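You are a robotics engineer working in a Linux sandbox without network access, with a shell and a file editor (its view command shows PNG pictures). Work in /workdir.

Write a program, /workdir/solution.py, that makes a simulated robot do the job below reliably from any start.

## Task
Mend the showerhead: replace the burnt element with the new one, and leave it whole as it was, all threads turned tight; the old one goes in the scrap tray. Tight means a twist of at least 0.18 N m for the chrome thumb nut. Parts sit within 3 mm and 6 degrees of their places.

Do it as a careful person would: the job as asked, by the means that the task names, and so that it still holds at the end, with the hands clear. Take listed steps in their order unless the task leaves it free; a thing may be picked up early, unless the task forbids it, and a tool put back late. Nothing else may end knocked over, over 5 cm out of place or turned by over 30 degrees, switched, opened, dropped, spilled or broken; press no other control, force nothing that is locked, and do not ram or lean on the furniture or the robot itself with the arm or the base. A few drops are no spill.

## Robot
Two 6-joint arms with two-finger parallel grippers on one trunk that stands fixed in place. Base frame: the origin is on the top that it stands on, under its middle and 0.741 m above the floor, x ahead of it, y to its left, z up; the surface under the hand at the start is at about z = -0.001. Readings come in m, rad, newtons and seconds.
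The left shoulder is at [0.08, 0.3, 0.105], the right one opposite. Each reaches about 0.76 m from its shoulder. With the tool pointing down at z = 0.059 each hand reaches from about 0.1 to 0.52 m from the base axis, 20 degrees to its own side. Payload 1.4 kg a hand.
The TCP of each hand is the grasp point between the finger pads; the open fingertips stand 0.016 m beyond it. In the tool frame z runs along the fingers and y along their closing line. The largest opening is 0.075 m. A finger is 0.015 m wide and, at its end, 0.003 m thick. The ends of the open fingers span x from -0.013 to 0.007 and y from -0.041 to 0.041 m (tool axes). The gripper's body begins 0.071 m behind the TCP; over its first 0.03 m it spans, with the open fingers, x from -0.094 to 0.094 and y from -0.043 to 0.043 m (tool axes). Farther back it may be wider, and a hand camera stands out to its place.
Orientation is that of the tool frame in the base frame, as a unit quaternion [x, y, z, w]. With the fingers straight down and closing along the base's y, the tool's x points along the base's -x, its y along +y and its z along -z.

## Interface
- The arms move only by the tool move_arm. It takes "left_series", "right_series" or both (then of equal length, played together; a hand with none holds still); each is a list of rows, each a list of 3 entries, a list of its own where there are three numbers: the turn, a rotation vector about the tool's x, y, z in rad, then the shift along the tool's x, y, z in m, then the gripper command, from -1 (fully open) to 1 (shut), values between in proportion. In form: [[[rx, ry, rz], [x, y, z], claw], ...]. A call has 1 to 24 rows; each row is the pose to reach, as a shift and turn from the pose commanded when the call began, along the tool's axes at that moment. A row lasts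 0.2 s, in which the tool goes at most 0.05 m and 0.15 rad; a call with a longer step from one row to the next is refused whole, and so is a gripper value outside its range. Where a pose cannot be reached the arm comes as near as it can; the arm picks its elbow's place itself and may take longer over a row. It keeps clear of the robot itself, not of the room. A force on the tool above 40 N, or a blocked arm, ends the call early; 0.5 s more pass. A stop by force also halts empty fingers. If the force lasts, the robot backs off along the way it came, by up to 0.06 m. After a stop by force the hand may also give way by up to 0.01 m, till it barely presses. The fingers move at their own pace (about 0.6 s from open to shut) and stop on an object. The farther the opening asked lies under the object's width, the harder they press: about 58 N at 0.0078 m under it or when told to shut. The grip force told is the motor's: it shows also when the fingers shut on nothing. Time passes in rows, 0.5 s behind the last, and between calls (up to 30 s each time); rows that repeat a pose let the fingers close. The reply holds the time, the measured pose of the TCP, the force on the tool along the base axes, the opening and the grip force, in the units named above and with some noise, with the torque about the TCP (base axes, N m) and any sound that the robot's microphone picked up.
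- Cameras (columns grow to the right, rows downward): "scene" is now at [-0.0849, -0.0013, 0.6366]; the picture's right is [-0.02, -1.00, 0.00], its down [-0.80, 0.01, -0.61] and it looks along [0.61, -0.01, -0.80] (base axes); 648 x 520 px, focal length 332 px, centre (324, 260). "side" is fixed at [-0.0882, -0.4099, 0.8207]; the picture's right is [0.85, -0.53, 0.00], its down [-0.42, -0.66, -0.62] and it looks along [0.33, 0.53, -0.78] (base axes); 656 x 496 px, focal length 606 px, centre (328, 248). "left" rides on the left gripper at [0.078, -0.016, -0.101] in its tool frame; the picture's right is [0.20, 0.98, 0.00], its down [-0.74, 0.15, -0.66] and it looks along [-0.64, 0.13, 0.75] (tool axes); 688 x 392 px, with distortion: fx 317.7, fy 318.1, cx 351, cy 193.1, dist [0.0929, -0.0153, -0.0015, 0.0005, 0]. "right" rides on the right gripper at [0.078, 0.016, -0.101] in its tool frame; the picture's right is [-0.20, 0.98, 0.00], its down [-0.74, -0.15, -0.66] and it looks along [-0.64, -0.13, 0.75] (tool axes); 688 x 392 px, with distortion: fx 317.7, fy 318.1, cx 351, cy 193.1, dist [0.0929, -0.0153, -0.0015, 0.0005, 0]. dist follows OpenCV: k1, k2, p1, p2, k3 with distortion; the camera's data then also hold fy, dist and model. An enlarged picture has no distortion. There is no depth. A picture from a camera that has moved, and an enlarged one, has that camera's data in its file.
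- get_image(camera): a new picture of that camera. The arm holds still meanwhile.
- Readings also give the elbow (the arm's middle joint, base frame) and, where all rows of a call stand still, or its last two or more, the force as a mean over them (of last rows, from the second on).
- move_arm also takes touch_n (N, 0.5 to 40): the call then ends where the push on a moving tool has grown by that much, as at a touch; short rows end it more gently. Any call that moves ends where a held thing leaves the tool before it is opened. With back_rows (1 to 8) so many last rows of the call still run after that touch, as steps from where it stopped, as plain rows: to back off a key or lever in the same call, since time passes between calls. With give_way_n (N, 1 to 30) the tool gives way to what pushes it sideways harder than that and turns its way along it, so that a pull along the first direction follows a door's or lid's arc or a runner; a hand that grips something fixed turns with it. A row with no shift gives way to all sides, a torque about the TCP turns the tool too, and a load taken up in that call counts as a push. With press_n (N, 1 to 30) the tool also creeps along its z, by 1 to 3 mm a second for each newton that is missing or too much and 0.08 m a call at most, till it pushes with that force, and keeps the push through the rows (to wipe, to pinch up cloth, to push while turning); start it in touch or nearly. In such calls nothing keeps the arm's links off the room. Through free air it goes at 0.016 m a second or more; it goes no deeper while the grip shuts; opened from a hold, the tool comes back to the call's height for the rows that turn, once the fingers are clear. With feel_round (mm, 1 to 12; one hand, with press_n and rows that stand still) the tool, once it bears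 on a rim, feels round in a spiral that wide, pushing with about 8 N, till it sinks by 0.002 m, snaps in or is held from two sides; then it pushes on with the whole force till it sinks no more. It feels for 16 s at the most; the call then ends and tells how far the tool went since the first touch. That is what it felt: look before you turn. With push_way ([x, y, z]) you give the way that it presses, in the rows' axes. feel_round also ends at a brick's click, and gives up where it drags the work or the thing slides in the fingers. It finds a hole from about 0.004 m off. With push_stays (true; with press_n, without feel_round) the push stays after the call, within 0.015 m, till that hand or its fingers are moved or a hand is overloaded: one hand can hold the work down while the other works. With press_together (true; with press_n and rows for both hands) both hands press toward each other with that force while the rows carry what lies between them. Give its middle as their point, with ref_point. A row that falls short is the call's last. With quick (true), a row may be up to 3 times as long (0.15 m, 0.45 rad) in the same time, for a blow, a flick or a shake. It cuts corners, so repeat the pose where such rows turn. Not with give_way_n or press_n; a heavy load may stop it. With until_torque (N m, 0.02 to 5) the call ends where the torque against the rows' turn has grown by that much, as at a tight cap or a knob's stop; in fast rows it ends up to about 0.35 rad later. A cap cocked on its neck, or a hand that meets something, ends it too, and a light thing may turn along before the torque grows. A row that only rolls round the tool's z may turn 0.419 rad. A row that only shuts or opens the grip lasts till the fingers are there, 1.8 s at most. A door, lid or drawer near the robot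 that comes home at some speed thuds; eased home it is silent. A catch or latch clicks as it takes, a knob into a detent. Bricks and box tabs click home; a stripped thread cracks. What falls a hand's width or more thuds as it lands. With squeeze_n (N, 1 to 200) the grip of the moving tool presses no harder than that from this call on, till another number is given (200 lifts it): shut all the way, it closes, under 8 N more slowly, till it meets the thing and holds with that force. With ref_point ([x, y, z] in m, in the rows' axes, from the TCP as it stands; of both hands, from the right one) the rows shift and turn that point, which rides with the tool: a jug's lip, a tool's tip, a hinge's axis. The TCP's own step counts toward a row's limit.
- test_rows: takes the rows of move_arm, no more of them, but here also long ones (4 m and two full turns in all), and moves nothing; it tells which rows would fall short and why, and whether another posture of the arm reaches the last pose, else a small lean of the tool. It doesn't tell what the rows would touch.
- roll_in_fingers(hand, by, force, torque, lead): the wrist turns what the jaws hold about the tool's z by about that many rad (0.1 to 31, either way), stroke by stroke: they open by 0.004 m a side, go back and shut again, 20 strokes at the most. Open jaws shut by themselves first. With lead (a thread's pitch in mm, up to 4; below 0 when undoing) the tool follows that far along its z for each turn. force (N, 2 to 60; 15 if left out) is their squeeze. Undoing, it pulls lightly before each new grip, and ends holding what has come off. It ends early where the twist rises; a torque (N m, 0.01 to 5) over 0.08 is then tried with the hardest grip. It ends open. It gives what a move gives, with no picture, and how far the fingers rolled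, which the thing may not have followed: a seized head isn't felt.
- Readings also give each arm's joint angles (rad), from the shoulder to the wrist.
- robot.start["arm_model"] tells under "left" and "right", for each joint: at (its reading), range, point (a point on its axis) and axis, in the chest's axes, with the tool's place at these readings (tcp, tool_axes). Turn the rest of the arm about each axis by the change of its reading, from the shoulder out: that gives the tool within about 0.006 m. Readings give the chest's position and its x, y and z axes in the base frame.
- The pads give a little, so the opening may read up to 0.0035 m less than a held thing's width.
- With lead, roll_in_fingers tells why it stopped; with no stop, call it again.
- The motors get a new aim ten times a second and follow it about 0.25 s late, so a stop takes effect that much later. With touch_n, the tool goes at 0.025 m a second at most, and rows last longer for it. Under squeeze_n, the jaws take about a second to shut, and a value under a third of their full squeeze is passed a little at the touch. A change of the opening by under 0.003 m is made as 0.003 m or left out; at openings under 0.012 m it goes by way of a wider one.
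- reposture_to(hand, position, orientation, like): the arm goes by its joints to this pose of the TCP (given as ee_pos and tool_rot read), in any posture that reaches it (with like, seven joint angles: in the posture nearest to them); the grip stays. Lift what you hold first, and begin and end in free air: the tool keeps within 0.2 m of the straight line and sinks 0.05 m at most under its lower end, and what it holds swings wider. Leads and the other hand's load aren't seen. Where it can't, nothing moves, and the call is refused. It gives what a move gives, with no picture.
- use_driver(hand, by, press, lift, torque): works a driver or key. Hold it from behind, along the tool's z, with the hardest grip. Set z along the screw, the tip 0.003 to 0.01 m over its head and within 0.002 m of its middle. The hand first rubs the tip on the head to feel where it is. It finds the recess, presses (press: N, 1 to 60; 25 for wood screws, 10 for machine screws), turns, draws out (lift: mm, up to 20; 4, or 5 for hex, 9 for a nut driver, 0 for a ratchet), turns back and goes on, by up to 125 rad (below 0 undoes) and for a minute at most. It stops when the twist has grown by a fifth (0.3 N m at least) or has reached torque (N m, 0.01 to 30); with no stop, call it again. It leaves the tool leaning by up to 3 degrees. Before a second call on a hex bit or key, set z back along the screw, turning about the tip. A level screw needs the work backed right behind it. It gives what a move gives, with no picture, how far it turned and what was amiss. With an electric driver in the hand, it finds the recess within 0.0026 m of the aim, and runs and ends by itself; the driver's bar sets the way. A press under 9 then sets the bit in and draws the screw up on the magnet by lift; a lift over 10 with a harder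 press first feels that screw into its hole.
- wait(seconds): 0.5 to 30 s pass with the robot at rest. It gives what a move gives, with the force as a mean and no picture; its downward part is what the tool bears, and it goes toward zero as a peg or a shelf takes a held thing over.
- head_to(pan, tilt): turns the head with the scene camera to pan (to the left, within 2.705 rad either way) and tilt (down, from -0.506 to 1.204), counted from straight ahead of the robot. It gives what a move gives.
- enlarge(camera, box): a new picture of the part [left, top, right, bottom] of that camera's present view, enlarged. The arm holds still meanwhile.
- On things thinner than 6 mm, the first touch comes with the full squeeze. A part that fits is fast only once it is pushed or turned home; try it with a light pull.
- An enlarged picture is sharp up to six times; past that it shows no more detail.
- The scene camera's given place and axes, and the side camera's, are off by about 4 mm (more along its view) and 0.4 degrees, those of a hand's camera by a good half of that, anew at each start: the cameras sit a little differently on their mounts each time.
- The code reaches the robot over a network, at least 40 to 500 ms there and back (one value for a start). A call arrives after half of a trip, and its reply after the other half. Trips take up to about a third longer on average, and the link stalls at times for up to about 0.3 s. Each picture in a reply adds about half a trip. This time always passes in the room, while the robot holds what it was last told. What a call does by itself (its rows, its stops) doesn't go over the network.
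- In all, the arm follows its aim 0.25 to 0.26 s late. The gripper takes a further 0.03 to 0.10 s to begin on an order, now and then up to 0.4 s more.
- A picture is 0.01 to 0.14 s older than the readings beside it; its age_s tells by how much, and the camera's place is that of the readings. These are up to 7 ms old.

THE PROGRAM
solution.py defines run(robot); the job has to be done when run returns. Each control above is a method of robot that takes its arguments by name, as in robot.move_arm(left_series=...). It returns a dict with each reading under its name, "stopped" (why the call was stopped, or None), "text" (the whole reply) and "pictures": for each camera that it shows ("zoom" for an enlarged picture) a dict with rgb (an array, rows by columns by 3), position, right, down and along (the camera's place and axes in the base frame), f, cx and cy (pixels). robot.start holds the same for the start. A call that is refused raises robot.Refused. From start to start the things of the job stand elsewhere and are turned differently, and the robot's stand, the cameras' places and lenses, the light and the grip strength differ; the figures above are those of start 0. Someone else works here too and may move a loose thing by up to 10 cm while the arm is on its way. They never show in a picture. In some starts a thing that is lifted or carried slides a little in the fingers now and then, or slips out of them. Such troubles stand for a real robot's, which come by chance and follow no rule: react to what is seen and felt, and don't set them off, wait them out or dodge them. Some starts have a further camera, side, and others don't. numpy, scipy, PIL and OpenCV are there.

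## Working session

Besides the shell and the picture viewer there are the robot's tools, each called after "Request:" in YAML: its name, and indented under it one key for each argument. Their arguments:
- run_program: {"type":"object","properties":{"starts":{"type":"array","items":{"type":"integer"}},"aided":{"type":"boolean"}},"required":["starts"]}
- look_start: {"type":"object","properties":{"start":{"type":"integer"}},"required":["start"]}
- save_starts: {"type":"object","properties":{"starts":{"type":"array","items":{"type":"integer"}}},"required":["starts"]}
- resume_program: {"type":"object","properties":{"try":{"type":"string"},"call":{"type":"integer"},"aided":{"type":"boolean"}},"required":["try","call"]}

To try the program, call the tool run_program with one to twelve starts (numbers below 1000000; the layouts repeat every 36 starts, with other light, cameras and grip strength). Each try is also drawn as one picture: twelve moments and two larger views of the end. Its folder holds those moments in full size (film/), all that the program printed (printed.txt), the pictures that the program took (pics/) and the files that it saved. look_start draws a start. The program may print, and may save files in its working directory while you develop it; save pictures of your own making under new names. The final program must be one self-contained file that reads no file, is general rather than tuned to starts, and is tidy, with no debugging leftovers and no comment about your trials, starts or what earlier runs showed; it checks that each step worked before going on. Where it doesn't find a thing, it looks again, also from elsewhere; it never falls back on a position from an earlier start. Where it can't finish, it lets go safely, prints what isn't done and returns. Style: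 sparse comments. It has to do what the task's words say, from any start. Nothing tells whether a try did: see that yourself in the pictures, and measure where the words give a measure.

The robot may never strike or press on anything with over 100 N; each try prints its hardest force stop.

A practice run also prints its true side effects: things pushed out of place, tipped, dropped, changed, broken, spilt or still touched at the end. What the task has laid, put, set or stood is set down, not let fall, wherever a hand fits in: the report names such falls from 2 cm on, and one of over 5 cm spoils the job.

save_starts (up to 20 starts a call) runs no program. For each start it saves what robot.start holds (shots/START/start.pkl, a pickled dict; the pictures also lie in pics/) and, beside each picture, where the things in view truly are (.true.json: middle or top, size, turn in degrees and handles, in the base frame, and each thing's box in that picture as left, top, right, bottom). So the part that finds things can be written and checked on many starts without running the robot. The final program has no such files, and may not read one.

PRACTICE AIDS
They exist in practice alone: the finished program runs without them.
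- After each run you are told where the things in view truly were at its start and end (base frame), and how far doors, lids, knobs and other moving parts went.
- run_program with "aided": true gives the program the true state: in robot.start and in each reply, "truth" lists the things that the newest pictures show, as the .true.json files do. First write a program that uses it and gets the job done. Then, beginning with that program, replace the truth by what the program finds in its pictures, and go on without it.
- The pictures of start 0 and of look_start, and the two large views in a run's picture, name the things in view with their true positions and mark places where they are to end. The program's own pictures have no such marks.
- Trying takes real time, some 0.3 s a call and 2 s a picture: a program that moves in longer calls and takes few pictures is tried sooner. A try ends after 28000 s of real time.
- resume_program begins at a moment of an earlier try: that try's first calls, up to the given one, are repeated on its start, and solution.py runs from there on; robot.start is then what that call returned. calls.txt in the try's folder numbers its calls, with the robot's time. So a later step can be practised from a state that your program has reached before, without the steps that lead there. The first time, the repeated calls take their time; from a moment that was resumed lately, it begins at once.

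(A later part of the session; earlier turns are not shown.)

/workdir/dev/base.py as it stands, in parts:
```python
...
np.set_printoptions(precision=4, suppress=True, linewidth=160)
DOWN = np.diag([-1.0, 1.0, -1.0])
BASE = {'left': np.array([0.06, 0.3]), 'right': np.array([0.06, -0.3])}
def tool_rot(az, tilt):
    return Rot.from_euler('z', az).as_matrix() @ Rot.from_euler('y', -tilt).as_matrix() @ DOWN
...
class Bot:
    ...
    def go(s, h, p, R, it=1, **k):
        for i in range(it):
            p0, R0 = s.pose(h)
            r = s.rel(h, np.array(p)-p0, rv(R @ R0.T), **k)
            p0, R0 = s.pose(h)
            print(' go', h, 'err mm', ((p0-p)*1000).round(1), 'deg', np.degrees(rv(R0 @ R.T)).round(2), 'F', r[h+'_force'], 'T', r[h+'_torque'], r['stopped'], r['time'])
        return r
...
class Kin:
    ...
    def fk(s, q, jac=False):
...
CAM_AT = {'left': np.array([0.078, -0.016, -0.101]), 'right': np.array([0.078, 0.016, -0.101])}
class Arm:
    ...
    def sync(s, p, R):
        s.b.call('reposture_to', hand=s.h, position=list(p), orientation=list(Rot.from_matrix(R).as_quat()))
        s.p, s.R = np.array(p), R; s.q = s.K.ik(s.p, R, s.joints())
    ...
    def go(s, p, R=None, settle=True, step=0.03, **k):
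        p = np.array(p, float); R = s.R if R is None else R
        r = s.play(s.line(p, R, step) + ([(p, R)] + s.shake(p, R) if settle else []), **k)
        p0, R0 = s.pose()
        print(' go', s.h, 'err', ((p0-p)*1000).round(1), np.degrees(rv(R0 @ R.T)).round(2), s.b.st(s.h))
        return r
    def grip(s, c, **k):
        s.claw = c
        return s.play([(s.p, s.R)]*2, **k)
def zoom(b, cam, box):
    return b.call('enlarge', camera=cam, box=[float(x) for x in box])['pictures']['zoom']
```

View /workdir/tmp/a.png

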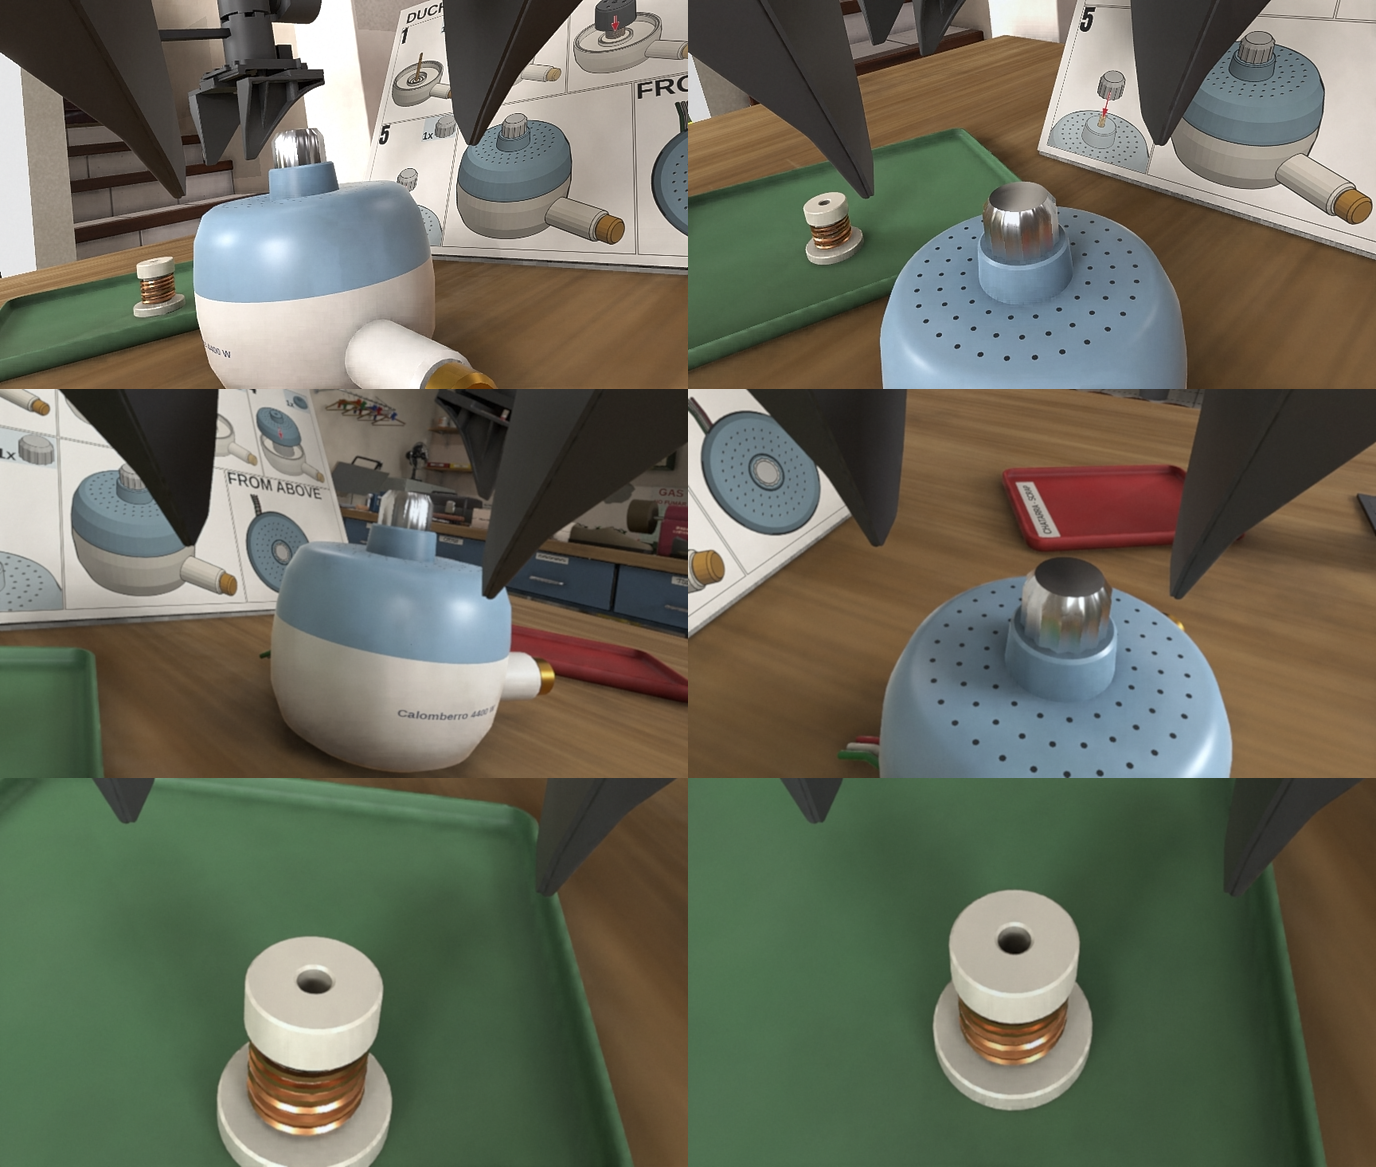

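```bash
cd /workdir && cat > dev/vis.py <<'E'
import numpy as np, cv2
from scipy.spatial.transform import Rotation as Rot
UP = np.array([0.0, 0.0, 1.0])
MM = 1e-3


def unit(v):
    return v / np.linalg.norm(v, axis=-1, keepdims=True)


def turn(v):
    return Rot.from_rotvec(v).as_matrix()


class Shape:
    """Solid of revolution. An outline lists (radius, height, crease shows) in mm, anticlockwise."""

    CELL = 0.2 * MM

    def __init__(self, *outlines):
        self.outlines = [np.array(o, float) * [MM, MM, 1] for o in outlines]
        corners = np.vstack(self.outlines)
        self.radius, self.height = corners[:, :2].max(0)
        solid = np.zeros((int(self.height / self.CELL) + 8, int(self.radius / self.CELL) + 4), np.uint8)
        for o in self.outlines:
            cv2.fillPoly(solid, [np.round(o[:, :2] / self.CELL + [0, 3]).astype(np.int32)], 1)
        self.solid = cv2.erode(solid, np.ones((5, 5), np.uint8))

    def edges(self, eye, foot, axis, spacing):
        """Points and tangents of the contours and creases seen from eye."""
        ez = (eye - foot) @ axis
        ex = eye - foot - ez * axis
        rho = np.linalg.norm(ex)
        points, tangents = [], []
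        for o in self.outlines:
            side = np.roll(o[:, :2], -1, 0) - o[:, :2]
            gain = side[:, 1] * rho
            bias = -side[:, 1] * o[:, 0] - side[:, 0] * (ez - o[:, 1])
            for i, (r, h, crease) in enumerate(o):
                if crease < 0:
                    continue
                if r > 0:
                    phi = np.linspace(-np.pi, np.pi, int(2 * np.pi * r / spacing) + 8, endpoint=False)
                    before, after = (gain[k] * np.cos(phi) + bias[k] > 0 for k in (i - 1, i))
                    convex = side[i - 1, 0] * side[i, 1] > side[i - 1, 1] * side[i, 0]
                    phi = phi[(before != after) & convex | before & after & (crease > 0)]
                    points.append(np.c_[r * np.cos(phi), r * np.sin(phi), np.full(len(phi), h)])
                    tangents.append(np.c_[-np.sin(phi), np.cos(phi), 0 * phi])
                if abs(bias[i]) < abs(gain[i]) and r + side[i, 0] / 2 > 0:
                    n = int(np.hypot(*side[i]) / spacing) + 1
                    rh = o[i, :2] + np.outer((np.arange(n) + 0.5) / n, side[i])
                    c = -bias[i] / gain[i]
                    for s in (np.sqrt(1 - c * c), -np.sqrt(1 - c * c)):
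                        spread = np.array([[c, s, 0], [0, 0, 1]])
                        points.append(rh @ spread)
                        tangents.append(np.tile(unit(side[i]) @ spread, (n, 1)))
        points, tangents = np.vstack(points), np.vstack(tangents)
        ray = unit([rho, 0, ez] - points)
        share = np.cumsum(np.linalg.norm(np.cross(tangents, ray), axis=1))
        keep = np.diff(np.floor(share), prepend=0) > 0
        points, tangents, ray = points[keep], tangents[keep], ray[keep]
        way = np.linspace(0.06, 1, 50) ** 2 * np.hypot(2 * self.radius, self.height)
        probe = points[:, None] + ray[:, None] * way[:, None]
        col = np.hypot(probe[..., 0], probe[..., 1]) / self.CELL + 0.5
        row = probe[..., 2] / self.CELL + 3.5
        rows, cols = self.solid.shape
        seen = ~self.solid[row.clip(0, rows - 1).astype(int), col.clip(0, cols - 1).astype(int)].any(1)
        frame = np.array([ex / rho, np.cross(axis, ex / rho), axis])
        return foot + points[seen] @ frame, tangents[seen] @ frame


class View:
    def __init__(self, picture):
        self.rgb = np.ascontiguousarray(picture['rgb'])
        self.eye = np.array(picture['position'], float)
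        self.axes = Rot.from_matrix([picture['right'], picture['down'], picture['along']]).as_matrix()
        self.f = picture['f']
        self.centre = np.array([picture['cx'], picture['cy']]) - 0.5
        self.size = np.array(self.rgb.shape[1::-1])
        tone = np.log(cv2.GaussianBlur(self.rgb.astype(np.float32), (0, 0), 0.8) + 40)
        self.tone = tone @ np.float32([[0.33, 1, -0.6], [0.34, 0, 1.2], [0.33, -1, -0.6]])

    def pixels(self, points):
        y = (np.asarray(points) - self.eye) @ self.axes.T
        return self.f * y[..., :2] / np.maximum(y[..., 2:], 1e-3) + self.centre

    def rays(self, pixels):
        xy = (np.asarray(pixels, float) - self.centre) / self.f
        return unit(np.concatenate([xy, np.ones_like(xy[..., :1])], -1) @ self.axes)

    def on_level(self, pixels, z):
        ray = self.rays(pixels)
        return self.eye + ray * (z - self.eye[2]) / ray[..., 2:]

    def inside(self, pixels, margin=0):
        return ((pixels >= margin) & (pixels <= self.size - 1 - margin)).all(-1)

    def outline(self, shape, foot, axis, spacing=4.0):
        reach = np.linalg.norm(foot + axis * shape.height / 2 - self.eye)
        points, tangents = shape.edges(self.eye, foot, axis, spacing * reach / self.f)
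        at = self.pixels(points)
        along = unit(self.pixels(points + 1e-5 * tangents) - at)
        return points, at, along[:, ::-1] * [1, -1]

    def nearest_edges(self, at, normal, reach):
        """Offset along each normal to the likeliest image edge, and that edge's weight."""
        n = int(2 * reach) + 3
        steps = np.arange(-n - 1, n + 2)
        grid = at[:, None] + normal[:, None] * steps[:, None]
        along = (normal[:, ::-1] * [1, -1])[:, None]
        lines = [cv2.remap(self.tone, (grid + k * along).astype(np.float32), None, cv2.INTER_LINEAR,
                           borderMode=cv2.BORDER_REPLICATE) for k in (-2, 0, 2)]
        line = sum(lines) / 3
        across = np.linalg.norm(line[:, 2:] - line[:, :-2], axis=2) / 2
        skew = np.linalg.norm(lines[2] - lines[0], axis=2)[:, 2:-2] / 4
        a, b, c = across[:, :-2], across[:, 1:-1], across[:, 2:]
        offset = steps[2:-2] + 0.5 * (c - a) / np.maximum(2 * b - a - c, 1e-6)
        weight = (b >= a) * (b > c) * b ** 2 / (b ** 2 + 0.02 ** 2 + (3 * skew) ** 2)
        best = (weight * b ** 0.3 * np.exp(-0.5 * (offset / reach) ** 2)).argmax(1)
        pick = np.arange(len(at)), best
        return offset[pick].clip(-n, n), weight[pick]

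    def fit(self, shape, foot, axis, play=5 * MM, lean=0.05, reach=6.0):
        """Refine a pose on the image's edges; play and lean say how far off it may be."""
        mid = shape.height / 2
        start, axis0 = foot + mid * axis, axis
        centre = start.copy()
        prior = np.diag(np.r_[np.ones(3) / play, np.ones(3) / lean] ** 2)
        for width in np.r_[np.geomspace(reach, 1.5, 6), 1.5, 1.5]:
            points, at, normal = self.outline(shape, centre - mid * axis, axis)
            ok = self.inside(at, 4)
            if ok.sum() < 12:
                return foot, axis0, 0.0
            points, at, normal = points[ok], at[ok], normal[ok]
            offset, weight = self.nearest_edges(at, normal, width)
            slope = np.stack([((self.pixels(points + 1e-6 * e) - at) * normal).sum(1) for e in np.eye(3)], 1) * 1e6
            jac = np.c_[slope, np.cross(points - centre, slope)]
            pull = prior @ np.r_[start - centre, np.cross(axis, axis0)]
            step = np.zeros(6)
            for scale in np.geomspace(width, max(0.7, width / 3), 4):
                w = 0.5 * weight / (1 + ((offset - jac @ step) / scale) ** 2) ** 2
                step = np.linalg.solve(jac.T * w @ jac + prior, jac.T * w @ offset + pull)
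            centre, axis = centre + step[:3], turn(step[3:]) @ axis
        self.dbg = (points, at, normal, offset, weight, jac.T * w @ jac)
        return centre - mid * axis, axis, float(np.mean(weight * np.exp(-0.5 * (offset - jac @ step) ** 2)))
E
cat > dev/shapes.py <<'E'
BODY = [(0,0,0),(38,0,0),(47,9,0),(53,22,0),(56,38,0),(56,46,1),(0,46,0)]
CLOSED = [(0,0,0),(38,0,0),(47,9,0),(53,22,0),(56,38,0),(56.01,46,1),(55.5,58,0),(52,74,0),(45,84,0),(17,87,1),(17,99,0),(16,100,1),(0,100,0)]
NUT = [(0,0,0),(12,0,0),(13,1,0),(13,14,0),(10,18,1),(0,18,0)]
ELEMENT = [(3.3,0,0),(17.5,0,0),(17.5,5,1),(11,5,-1),(11,26,-1),(12,26,0),(12,36,1),(3.3,36,1)]
E
cat > dev/util.py <<'E'
import pickle, json, glob
exec(open('/workdir/dev/base.py').read()); exec(open('/workdir/dev/vis.py').read()); exec(open('/workdir/dev/shapes.py').read())
def draw(v, items, flip=True, S=1):
    im=cv2.resize(v.rgb[...,::-1],None,fx=S,fy=S,interpolation=cv2.INTER_CUBIC).copy()
    for (sh,p,a),col in zip(items,[(0,0,255),(0,255,0),(255,0,255),(0,255,255)]):
        _,at,_=v.outline(sh,p,a)
        for x,y in (at+.5)*S-.5:
            if abs(x)+abs(y)<1e4: cv2.circle(im,(int(round(x*16)),int(round(y*16))),10,col,-1,cv2.LINE_AA,4)
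    return im[::-1,::-1].copy() if flip else im
def tile(ims,cols,out='/workdir/tmp/a.png',S=1):
    h=max(i.shape[0] for i in ims);w=max(i.shape[1] for i in ims)
    M=np.zeros((h*((len(ims)+cols-1)//cols),w*cols,3),np.uint8)
    for k,i in enumerate(ims): M[k//cols*h:k//cols*h+i.shape[0],k%cols*w:k%cols*w+i.shape[1]]=i
    cv2.imwrite(out,cv2.resize(M,None,fx=S,fy=S,interpolation=cv2.INTER_AREA))
def search(v, sh, foot, axis, rad=80, scales=(.9,.95,1,1.05,1.1), top=4):
    D=3
    t=cv2.resize(v.tone,None,fx=1/D,fy=1/D,interpolation=cv2.INTER_AREA)
    gx=cv2.Sobel(t,-1,1,0)/8; gy=cv2.Sobel(t,-1,0,1)/8
    n=rad//D; maps=[]
    for k in range(12):
        c,s=np.cos(k*np.pi/12),np.sin(k*np.pi/12)
        a=((gx*c+gy*s)**2).sum(2); b=((gy*c-gx*s)**2).sum(2)
        maps.append(np.pad(cv2.GaussianBlur((a/(a+9*b+0.04**2)).astype(np.float32),(0,0),1),2*n+1,constant_values=0.15))
    res=[]
    mid=foot+axis*sh.height/2
    for s in scales:
        m=v.eye+(mid-v.eye)*s
        _,at,nm=v.outline(sh,m-axis*sh.height/2,axis,6)
        ok=v.inside(at,-rad+D); at=np.round((at[ok]+.5)/D-.5).astype(int)+n+1; k=np.round(np.arctan2(nm[ok,1],nm[ok,0])/np.pi*12).astype(int)%12
        sc=sum(maps[kk][y:y+2*n+1,x:x+2*n+1] for (x,y),kk in zip(at,k))/len(k)
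        y,x=np.unravel_index(sc.argmax(),sc.shape)
        m2=v.eye+v.rays(v.pixels(m)+D*np.array([x-n,y-n]))*np.linalg.norm(m-v.eye)
        res.append((sc.max(),m2-axis*sh.height/2))
    res.sort(key=lambda r:-r[0])
    return max((v.fit(sh,p,axis,0.01,0.08,8) for _,p in res[:top]),key=lambda r:r[2])
E
cat > tmp/f1.py <<'E'
exec(open('dev/util.py').read())
ims=[]
for st in (0,6):
    log,tr=pickle.load(open(f'runs/007_start{st}/log.pkl','rb'))
    nut=tr['chrome thumb nut']; foot=np.array(nut['centre'])-[0,0,.109]
    for i,(h,q,pose,full,z) in enumerate(log):
        v=View(z); sh=Shape(CLOSED); p=foot
        if i>=8:
            if st==0: continue
            sh=Shape(ELEMENT); p=np.array(tr['new element']['centre'])-[0,0,.018]
        t=time.time(); r=search(v,sh,p,UP,rad=120)
        print(st,i,h,((r[0]-p)*1000).round(1),np.degrees(np.cross(UP,r[1])).round(2),round(r[2],2),round(time.time()-t,2))
        if st==6 and i in(0,2,4,7,8,9): ims.append(draw(v,[(sh,r[0],r[1]),(sh,p,UP)]))
tile(ims,2)
E
python3 tmp/f1.py
```

```text
0 0 right [ 0.4  0.7 12.2] [-2.27  4.46  0.  ] 0.4 0.16
0 1 right [-4.6  8.3 12.8] [ 1.76  5.91 -0.  ] 0.38 0.13
0 2 right [2.9 8.4 8.6] [ 2.59 -0.76  0.  ] 0.39 0.13
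0 3 right [0.4 6.7 7. ] [ 2.06 -0.17  0.  ] 0.35 0.14
0 4 left [-3.  -0.8  8. ] [ 3.82  2.83 -0.  ] 0.39 0.12
0 5 left [-7.2 -3.6  3.5] [ 0.42  6.13 -0.  ] 0.37 0.14
0 6 left [ 3.4 -7.3  5.3] [-2.03 -1.25  0.  ] 0.36 0.14
0 7 left [ 3.9 -6.1  4.9] [-2.   -0.59  0.  ] 0.35 0.14
6 0 right [  6.3  -1.5 -27.7] [-3.1   6.16  0.  ] 0.42 0.15
6 1 right [ 25.6 -18.9 -12.1] [-3.12  3.87  0.  ] 0.38 0.14
6 2 right [ -5.4 -28.3  -5.9] [-2.72  3.57  0.  ] 0.37 0.13
6 3 right [ -5.  -17.2  -2.8] [ 1.77  2.72 -0.  ] 0.25 0.16
6 4 left [-7.   2.5 -3.3] [-2.61 -0.62  0.  ] 0.34 0.15
6 5 left [-5.3  3.2 -6.3] [ 1.81 -1.69  0.  ] 0.34 0.13
6 6 left [-6.   2.8  2.9] [-1.18  1.08  0.  ] 0.41 0.14
6 7 left [-2.9  5.   5.4] [-1.23  1.22  0.  ] 0.34 0.14
6 8 left [-11.6   2.2   6.5] [-0.51  0.82  0.  ] 0.45 0.12
6 9 left [-9.5  1.2 10.6] [-0.94 -2.39  0.  ] 0.58 0.12
```

View /workdir/tmp/a.png

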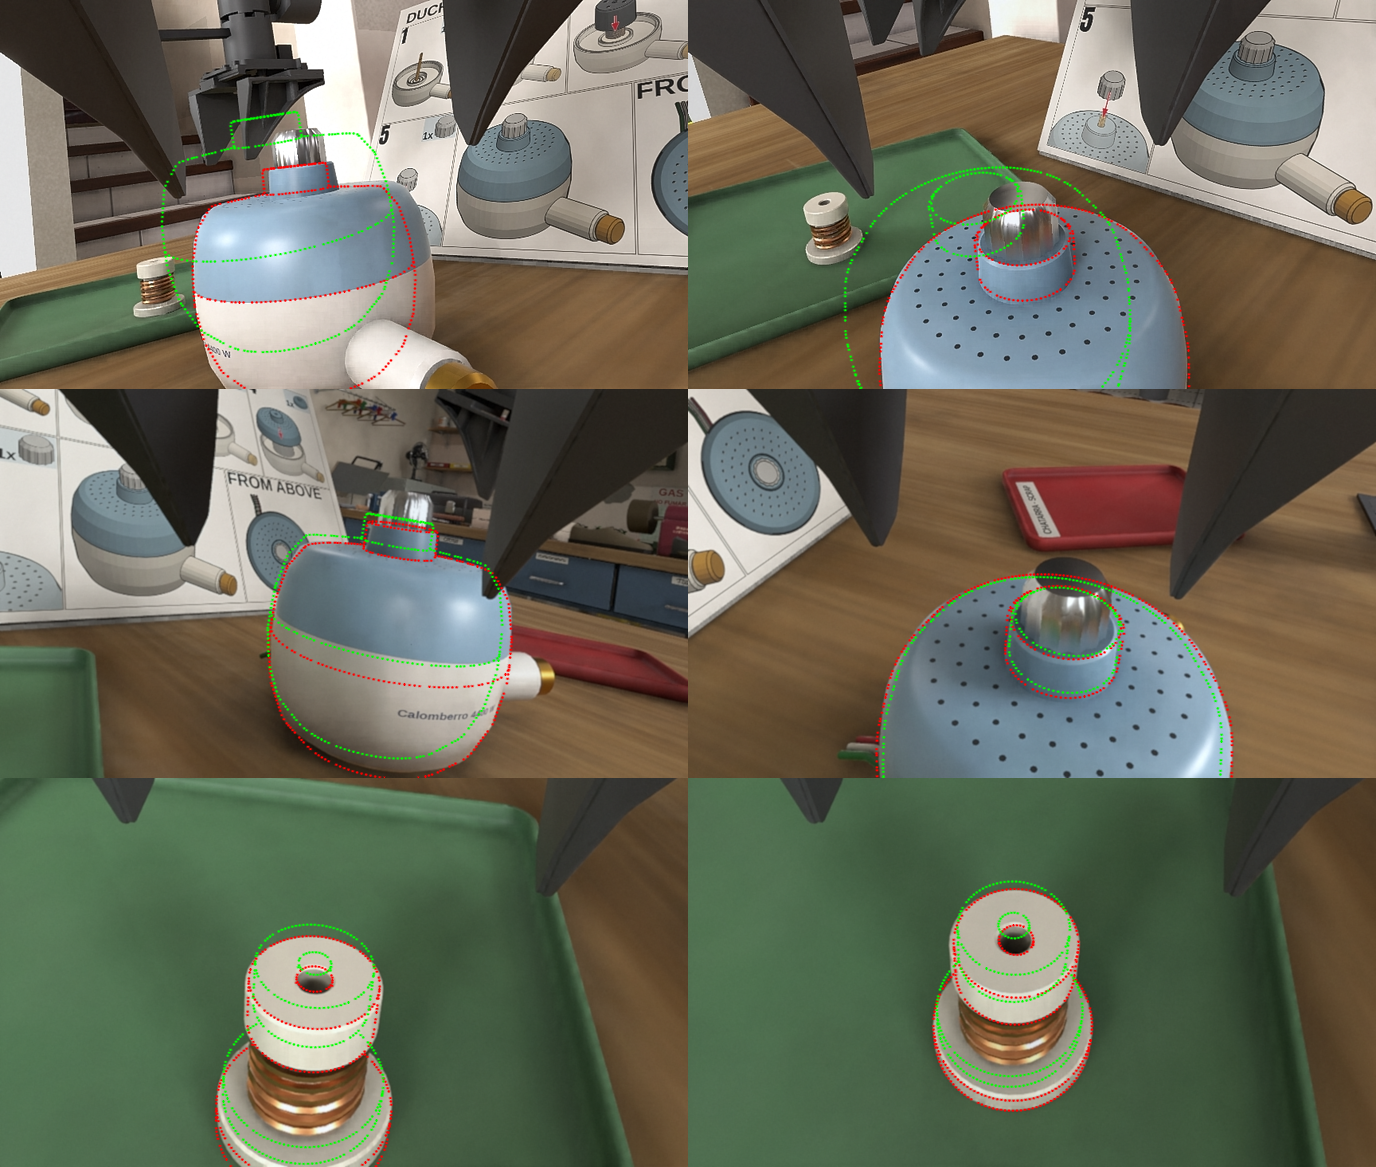

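```bash
cd /workdir && cat >> dev/util.py <<'E'
def refine(make, par, sig, obs, iters=8, widths=(10,8,6,4,3,2,1.5,1.5), fixlean=None):
    """make(par)->list of outlines; obs: list of [view, foot, axis]"""
    par=np.array(par,float); p0=par.copy(); sig=np.array(sig,float)*np.ones(len(par))
    for width in widths:
        outs=make(par); sh=Shape(*outs)
        V=np.vstack([np.array(o,float)[:,:2] for o in outs])*MM
        dV=np.stack([(np.vstack([np.array(o,float)[:,:2] for o in make(par+e*.01)])*MM-V)*100 for e in np.eye(len(par))],-1)
        i0=np.arange(len(V)); i1=np.concatenate([np.roll(np.arange(len(o)),-1)+sum(len(x) for x in outs[:k]) for k,o in enumerate(outs)])
        H=np.diag(1/sig**2); g=H@(p0-par); keep=[]
        for o in obs:
            v,p,a=o[:3]
            pts,at,nm=v.outline(sh,p,a); ok=v.inside(at,4); pts,at,nm=pts[ok],at[ok],nm[ok]
            off,w=v.nearest_edges(at,nm,width); w=w/(1+(off/max(width*.7,1))**2)**2
            slope=np.stack([((v.pixels(pts+1e-6*e)-at)*nm).sum(1) for e in np.eye(3)],1)*1e6
            Jp=np.c_[slope,np.cross(pts-p,slope)]
            h=(pts-p)@a; rad=pts-p-np.outer(h,a); r=np.linalg.norm(rad,axis=1); rad/=r[:,None]+1e-9
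            X=np.c_[r,h]; d=V[i1]-V[i0]; t=(((X[:,None]-V[i0])*d).sum(2)/((d*d).sum(1)+1e-18)).clip(0,1)
            k=np.linalg.norm(X[:,None]-V[i0]-t[...,None]*d,axis=2).argmin(1); t=t[np.arange(len(X)),k][:,None,None]
            dX=dV[i0[k]]*(1-t)+dV[i1[k]]*t
            Js=(slope*rad).sum(1)[:,None]*dX[:,0]+(slope@a)[:,None]*dX[:,1]
            ln=o[3] if len(o)>3 else 0.05
            Pp=np.diag(np.r_[[1/.01**2]*3,[1/ln**2]*3])
            A=np.linalg.inv(Jp.T*w@Jp+Pp); B=Jp.T*w@Js; bp=Jp.T*w@off+Pp@np.r_[0,0,0,np.cross(a,UP)]
            H+=Js.T*w@Js-B.T@A@B; g+=Js.T*w@off-B.T@A@bp; keep.append((A,B,bp))
        ds=np.linalg.solve(H,g); par+=ds
        for o,(A,B,bp) in zip(obs,keep):
            st=A@(bp-B@ds); o[1]=o[1]+st[:3]; o[2]=turn(st[3:])@o[2]
    return par, np.sqrt(np.diag(np.linalg.inv(H)))
def loadpic(f):
    d=json.load(open(f[:-4]+'.json')); d['rgb']=cv2.imread(f)[...,::-1].copy(); return d
E
cat > tmp/f2.py <<'E'
exec(open('dev/util.py').read())
def make(x): return [[(0,0,0),(x[0],0,0),(x[1],5,0),(x[2],10,0),(x[3],17,0),(x[4],24,0),(x[5],32,0),(x[6],40,0),(56.01,x[7],1),(x[8],57,0),(x[9],63,0),(x[10],70,0),(x[11],76,0),(x[12],80,0),(x[13],x[14],0),(x[15],x[16],0),(x[17],x[18],1),(x[19],99,0),(x[20],100,1),(0,100,0)]]
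x=[38,43,47,51,53.5,55,56,52,55.8,55,53.5,51.5,49,45,84,38,86,16.5,87,16.5,15.5]
obs=[];tru=[]
for st in (0,6):
    log,tr=pickle.load(open(f'runs/007_start{st}/log.pkl','rb'))
    foot=np.array(tr['chrome thumb nut']['centre'])-[0,0,.109]
    for l in log[:8]: obs.append([View(l[4]),foot,UP]); tru.append(foot)
    if st==0: obs.append([View(loadpic('runs/002_start0/pics/006_zoom.png')),foot,UP,0.002]); tru.append(foot)
for rep in range(3):
    sh=Shape(*make(x))
    for o,t in zip(obs,tru): o[1],o[2],_=search(o[0],sh,t,UP,rad=120)
    x,s=refine(make,x,1,obs,widths=(12,12,10,8,8,6,6,4,4,3,2,1.5,1.5)); print(x.round(1))
sh=Shape(*make(x))
for o,t in zip(obs,tru):
    r=o[0].fit(sh,o[1],o[2]); print(((r[0]-t)*1000).round(1),np.degrees(np.cross(UP,r[1])).round(2),round(r[2],2))
tile([draw(obs[i][0],[(sh,obs[i][1],obs[i][2])]) for i in (1,8,9,13)],2)
E
python3 tmp/f2.py
```

```text
[37.2 45.7 48.5 52.1 54.1 55.1 56.4 51.7 56.2 55.3 54.6 52.5 50.6 49.1 83.1 41.8 86.3 17.1 86.  16.  14.9]
[37.3 45.8 48.5 52.2 54.1 55.2 56.4 51.6 56.2 55.3 54.7 52.5 50.5 49.3 82.8 43.5 86.1 17.1 86.  16.  14.9]
[37.3 45.8 48.5 52.2 54.1 55.2 56.4 51.6 56.2 55.3 54.7 52.5 50.5 49.3 82.8 43.9 86.1 17.1 86.  16.  14.9]
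[ 5.3  6.3 12.1] [ 2.42  0.13 -0.  ] 0.64
[ 1.2  9.9 13.9] [ 3.8  -0.95  0.  ] 0.64
[3.7 8.9 5.9] [ 1.62 -0.62  0.  ] 0.62
[1.1 7.2 4.6] [ 1.28 -0.65  0.  ] 0.64
[ 2.8 -7.2  7. ] [-0.77 -0.81  0.  ] 0.76
[-0.2 -5.2  2.9] [-1.01  0.3   0.  ] 0.73
[ 3.3 -7.7  2.1] [-1.24 -0.15  0.  ] 0.63
[ 4.9 -7.8  1.7] [-1.68 -0.41  0.  ] 0.61
[-0.5 -2.8  3.4] [ 0.05 -0.06  0.  ] 0.74
[ -0.6 -19.8 -25.8] [-3.37  4.5   0.  ] 0.77
[ 16.1 -26.2 -11.5] [-3.68  1.25  0.  ] 0.76
[ -3.5 -27.   -9.6] [-3.43  3.37  0.  ] 0.68
[ -7.1 -26.4  -5. ] [-3.43  3.84  0.  ] 0.67
[-5.7  1.4 -3.9] [ 0.43  0.94 -0.  ] 0.72
[-4.9  2.3 -5.9] [ 1.53  1.38 -0.  ] 0.74
[-5.4  2.3  0.4] [-0.53  1.27  0.  ] 0.67
[-2.7  2.5  1.6] [-1.07  1.62  0.  ] 0.65
```

View /workdir/tmp/a.png

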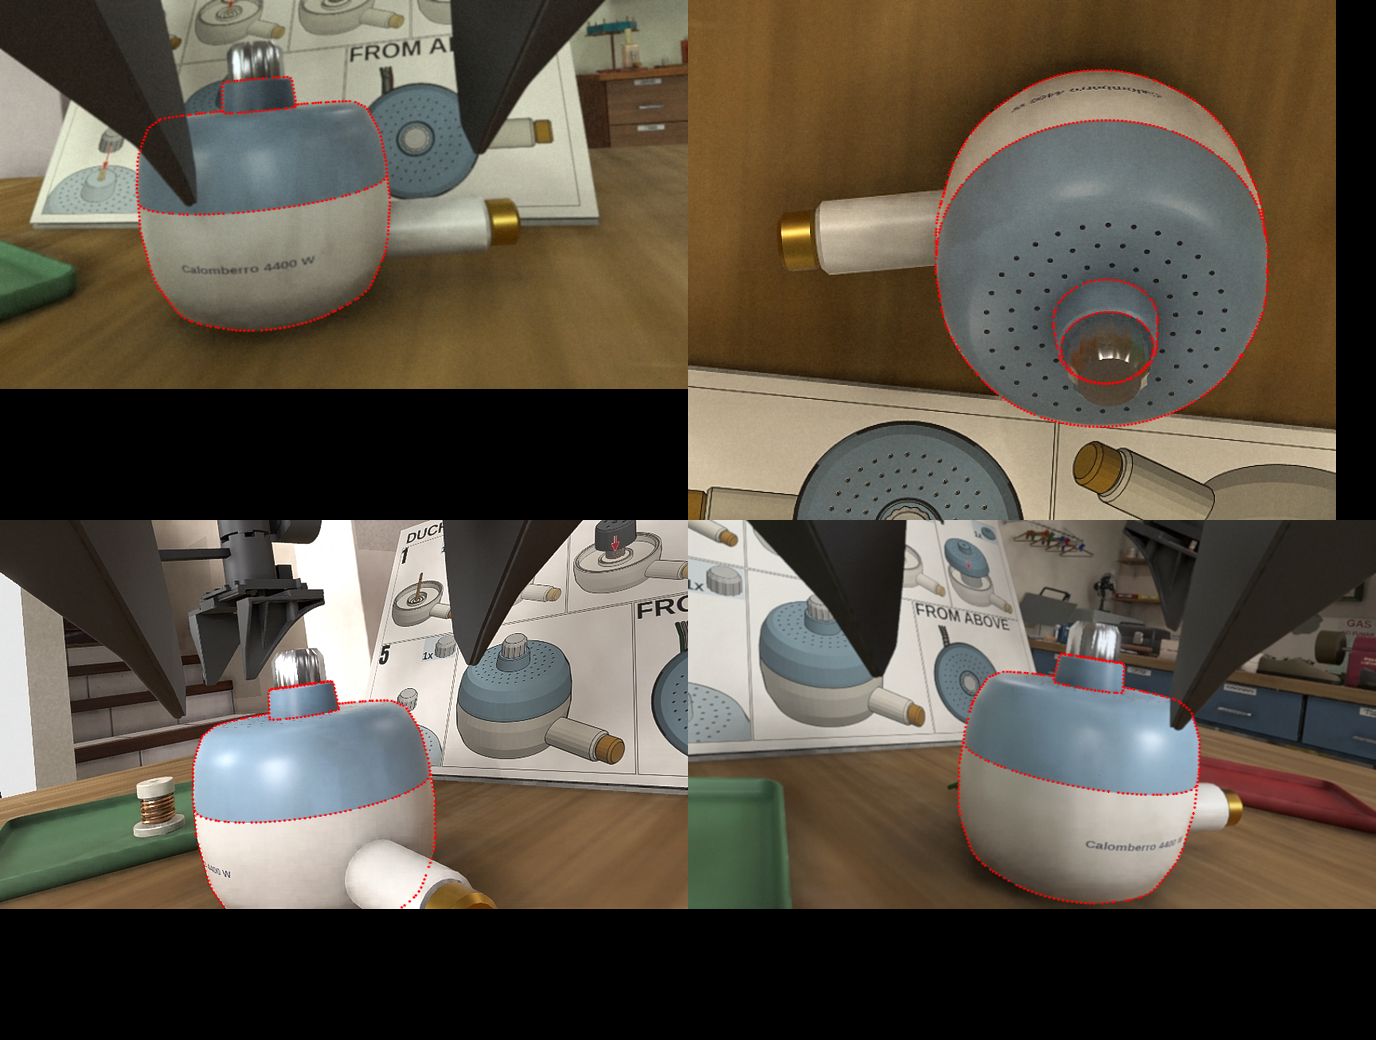

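```bash
cd /workdir && cat > tmp/f3.py <<'E'
exec(open('dev/util.py').read())
from scipy.optimize import least_squares
def make(x): return [[(0,0,0),(x[0],0,0),(x[1],x[2],0),(x[3],x[4],0),(x[5],x[6],0),(56.0,x[7],1),(x[8],x[9],0),(x[10],x[11],0),(x[12],x[13],0),(x[14],x[15],0),(x[16],x[17],1),(x[18],99,0),(x[19],100,1),(0,100,0)]]
x=[40,48,8,54,22,55.9,40,52,55.8,58,54.7,69,50,82,44,86,17,86.01,16,15]
obs=[];tru=[];meta=[]
for st in (0,6):
    log,tr=pickle.load(open(f'runs/007_start{st}/log.pkl','rb'))
    foot=np.array(tr['chrome thumb nut']['centre'])-[0,0,.109]
    for l in log[:8]: obs.append([View(l[4]),foot,UP]); tru.append(foot); meta.append((st,l[0],l[1],l[2]))
for rep in range(2):
    sh=Shape(*make(x))
    for o,t in zip(obs,tru): o[1],o[2],_=search(o[0],sh,t,UP,rad=120)
    x,s=refine(make,x,1,obs,widths=(6,4,4,3,2,1.5,1.5,1.5)); print(x.round(1))
sh=Shape(*make(x)); print([round(o[0].fit(sh,o[1],o[2])[2],2) for o in obs])
for g in range(4):
    st,h=meta[4*g][:2]; K=Kin(pickle.load(open(f'shots/{st}/start.pkl','rb'))['arm_model'][h],np.array([0,0,.105]))
    def f(y):
        r=[]
        for i in range(4*g,4*g+4):
            q=meta[i][2]; p0,R0=K.fk(q); p1,R1=K.fk(q+y[:6]); Q=R1@R0.T
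            c=obs[i][1]+obs[i][2]*.07
            r+=list((p1+Q@(c-p0)+R1@y[6:9]-tru[i]-UP*.07)*1000)+list(np.degrees(Q@obs[i][2])[:2]*3)
        return np.r_[r,y[:6]/.03,y[6:9]/.002]
    r=least_squares(f,np.zeros(9)); print(st,h,(r.x*1000).round(1)); print(r.fun[:20].reshape(4,5).round(1))
E
python3 tmp/f3.py
```

```text
[36.8 46.2  5.7 53.3 20.1 56.3 40.5 51.9 56.1 56.7 54.2 71.7 49.2 82.8 44.1 86.  17.  86.  16.  14.9]
[36.7 46.1  5.6 53.2 19.8 56.3 40.6 51.9 56.2 55.9 54.2 71.8 49.2 82.9 44.  86.  17.1 86.  16.  14.9]
[0.64, 0.66, 0.62, 0.66, 0.78, 0.75, 0.63, 0.63, 0.78, 0.76, 0.69, 0.66, 0.75, 0.75, 0.67, 0.66]
0 right [-14.8   7.2   7.9  16.5 -19.3 -61.5  -1.5   0.3   0.4]
[[ 0.2  0.3  0.7 -0.3 -0.2]
 [-0.7 -0.3  1.9 -0.3  0.3]
 [ 0.1 -0.3 -1.5  1.1 -0.4]
 [-0.6 -0.7 -1.1  0.1 -1.5]]
0 left [ 0.   2.2  0.5 16.6 15.   5.7  0.8 -1.4 -0.4]
[[-0.1 -0.9  0.4 -0.6 -0.2]
 [-0.4  1.   1.3 -0.3 -0.1]
 [-0.4 -0.3 -0.8  0.8  0.2]
 [ 0.4  0.6 -0.7  0.5  1.1]]
6 right [ 46.3 -13.9  13.6 -83.2   2.  -21.2   2.7  -1.6  -4.5]
[[-0.   1.3 -4.2  1.1  0.9]
 [ 0.9  1.5  0.   0.1 -0.7]
 [ 0.5  0.4  1.6 -0.2  0.3]
 [ 1.   0.   2.6  0.2  0.1]]
6 left [ 18.4  -7.7  11.6 -16.3  31.   17.8  -2.6   0.6   1.1]
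[[ 0.1  0.1 -2.1  0.6 -0.2]
 [-0.3 -1.3  0.8 -0.5 -0.6]
 [ 0.1  0.2  0.4 -0.2  0.8]
 [ 0.8  0.2  0.8  1.   1.5]]
```

```bash
cd /workdir
cat > dev/shapes.py <<'E'
CLOSED = [(0,0,0),(37,0,0),(46,5.6,0),(53.1,20,0),(56.1,40,0),(56.05,52,1),(56,56,0),(54.1,72,0),(49.1,83,0),(44,86,0),(17,86.01,1),(16,99,0),(15,100,1),(0,100,0)]
NUT = [(0,0,0),(12,0,0),(13,1,0),(13,14,0),(10,18,1),(0,18,0)]
ELEMENT = [(3.3,0,0),(17.5,0,0),(17.5,5,1),(11,5,-1),(11,26,-1),(12,26,0),(12,36,1),(3.3,36,1)]
E
python3 - <<'E'
s=open('dev/base.py').read()
s=s.replace("DOWN = np.diag","def note(*a):\n    with open('dbg.txt','a') as f: print(*a, file=f)\nDOWN = np.diag",1).replace("print(' go'","note(' go'")
open('dev/base.py','w').write(s)
E
cat > dev/e4.py <<'E'
def run(robot):
    b = Bot(robot); log=[]
    L, A = Arm(b,'left'), Arm(b,'right')
    L.sync([0.3,0.29,0.15], tool_rot(0,0.2)); A.sync([0.4,-0.29,0.15], tool_rot(0,0.3))
    a=-np.pi/4
    p=np.array([0.26,0.10,0.15])
    L.go(p, tool_rot(a,0))
    aa=a+np.pi/2; R=tool_rot(aa,np.radians(55)); c=p+[0,0,0.0]-0.26*np.array([np.cos(aa),np.sin(aa),0])
    A.go(c-R@CAM_AT['right'],R)
    log.append((L.pose(), zoom(b,'right',[0,0,688,392]), zoom(b,'right',[190,100,510,282])))
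    L.go(p, tool_rot(a+np.pi/2,0))
    L.grip(0.3)
    log.append((L.pose(), zoom(b,'right',[0,0,688,392]), zoom(b,'right',[190,100,510,282])))
    print(b.st('left'))
    pickle.dump(log, open('log.pkl','wb'))
E
cat dev/base.py dev/e4.py > solution.py
cat > tmp/g1.py <<'E'
exec(open('dev/util.py').read())
ims=[]
for s in range(18):
    st=pickle.load(open(f'shots/{s}/start.pkl','rb'))
    for h in ('left',):
        p=st['pictures'][h]; R=Rot.from_quat(st[h+'_tool_rot']).as_matrix()
        if s<4: print(s,h,R.T@(p['position']-st[h+'_ee_pos']),R.T@p['along'],R.T@p['right'],p['cx'],p['cy'])
        ims.append(p['rgb'][100:260,210:500,::-1])
tile(ims,6,'tmp/b.png',0.8)
E
python3 tmp/g1.py
```

```text
0 left [ 0.0784 -0.0154 -0.1007] [-0.6432  0.1347  0.7538] [ 0.2032  0.9791 -0.0015] 351.0 193.1
1 left [ 0.0788 -0.0153 -0.1006] [-0.6445  0.1321  0.7531] [0.2012 0.9795 0.0005] 351.0 193.1
2 left [ 0.0787 -0.0153 -0.1009] [-0.6433  0.131   0.7544] [0.2022 0.9793 0.0023] 351.0 193.1
3 left [ 0.0785 -0.0153 -0.1004] [-0.6415  0.1334  0.7554] [ 0.2028  0.9792 -0.0007] 351.0 193.1
```

Request:
run_program:
  starts: [4]

```text
start 4: the program ran to its end; ended at 22 s after 12 calls; force stops 0; side effects: none; picture: runs/008_start4/film.png
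truly, at the start (base frame, m): shower head body middle [0.322, -0.084, 0.049], turned -135.0 degrees; pale blue spray plate middle [0.342, -0.065, 0.067], turned -135.0 degrees; new element middle [0.237, 0.163, 0.016], turned 62.0 degrees; chrome thumb nut middle [0.342, -0.065, 0.103], turned -135.0 degrees; scrap tray inside top [0.274, -0.292, -0.002], turned -96.0 degrees; scrap tray middle [0.274, -0.292, 0.0], turned -96.0 degrees; shower parts tray middle [0.277, 0.16, 0.0], turned -97.0 degrees; shower head leaflet middle [0.571, -0.001, 0.126], turned -82.0 degrees
truly, at the end (base frame, m): shower head body middle [0.322, -0.084, 0.049], turned -135.0 degrees; pale blue spray plate middle [0.342, -0.065, 0.067], turned -135.0 degrees; new element middle [0.237, 0.163, 0.016], turned 62.0 degrees; chrome thumb nut middle [0.342, -0.065, 0.103], turned -135.0 degrees; scrap tray inside top [0.274, -0.292, -0.002], turned -96.0 degrees; shower parts tray middle [0.277, 0.16, 0.0], turned -97.0 degrees; shower head leaflet middle [0.571, -0.001, 0.126], turned -82.0 degrees; scrap tray middle [0.274, -0.292, 0.0], turned -96.0 degrees
t=21.5 p=[0.2591, 0.0996, 0.1495] F=[0.2, -0.3, 0.1] T=[0.0, 0.01, 0.01] w=0.0264 gf=0.1 stop=None
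```

```bash
cd /workdir && cat > tmp/g2.py <<'E'
exec(open('dev/util.py').read())
log=pickle.load(open('runs/008_start4/log.pkl','rb'))
tile([(255*(l[k]['rgb'][::-1,::-1,::-1]/255)**.6).astype(np.uint8) for l in log for k in (1,2)],2)
E
python3 tmp/g2.py
```

```text
(no output)
```

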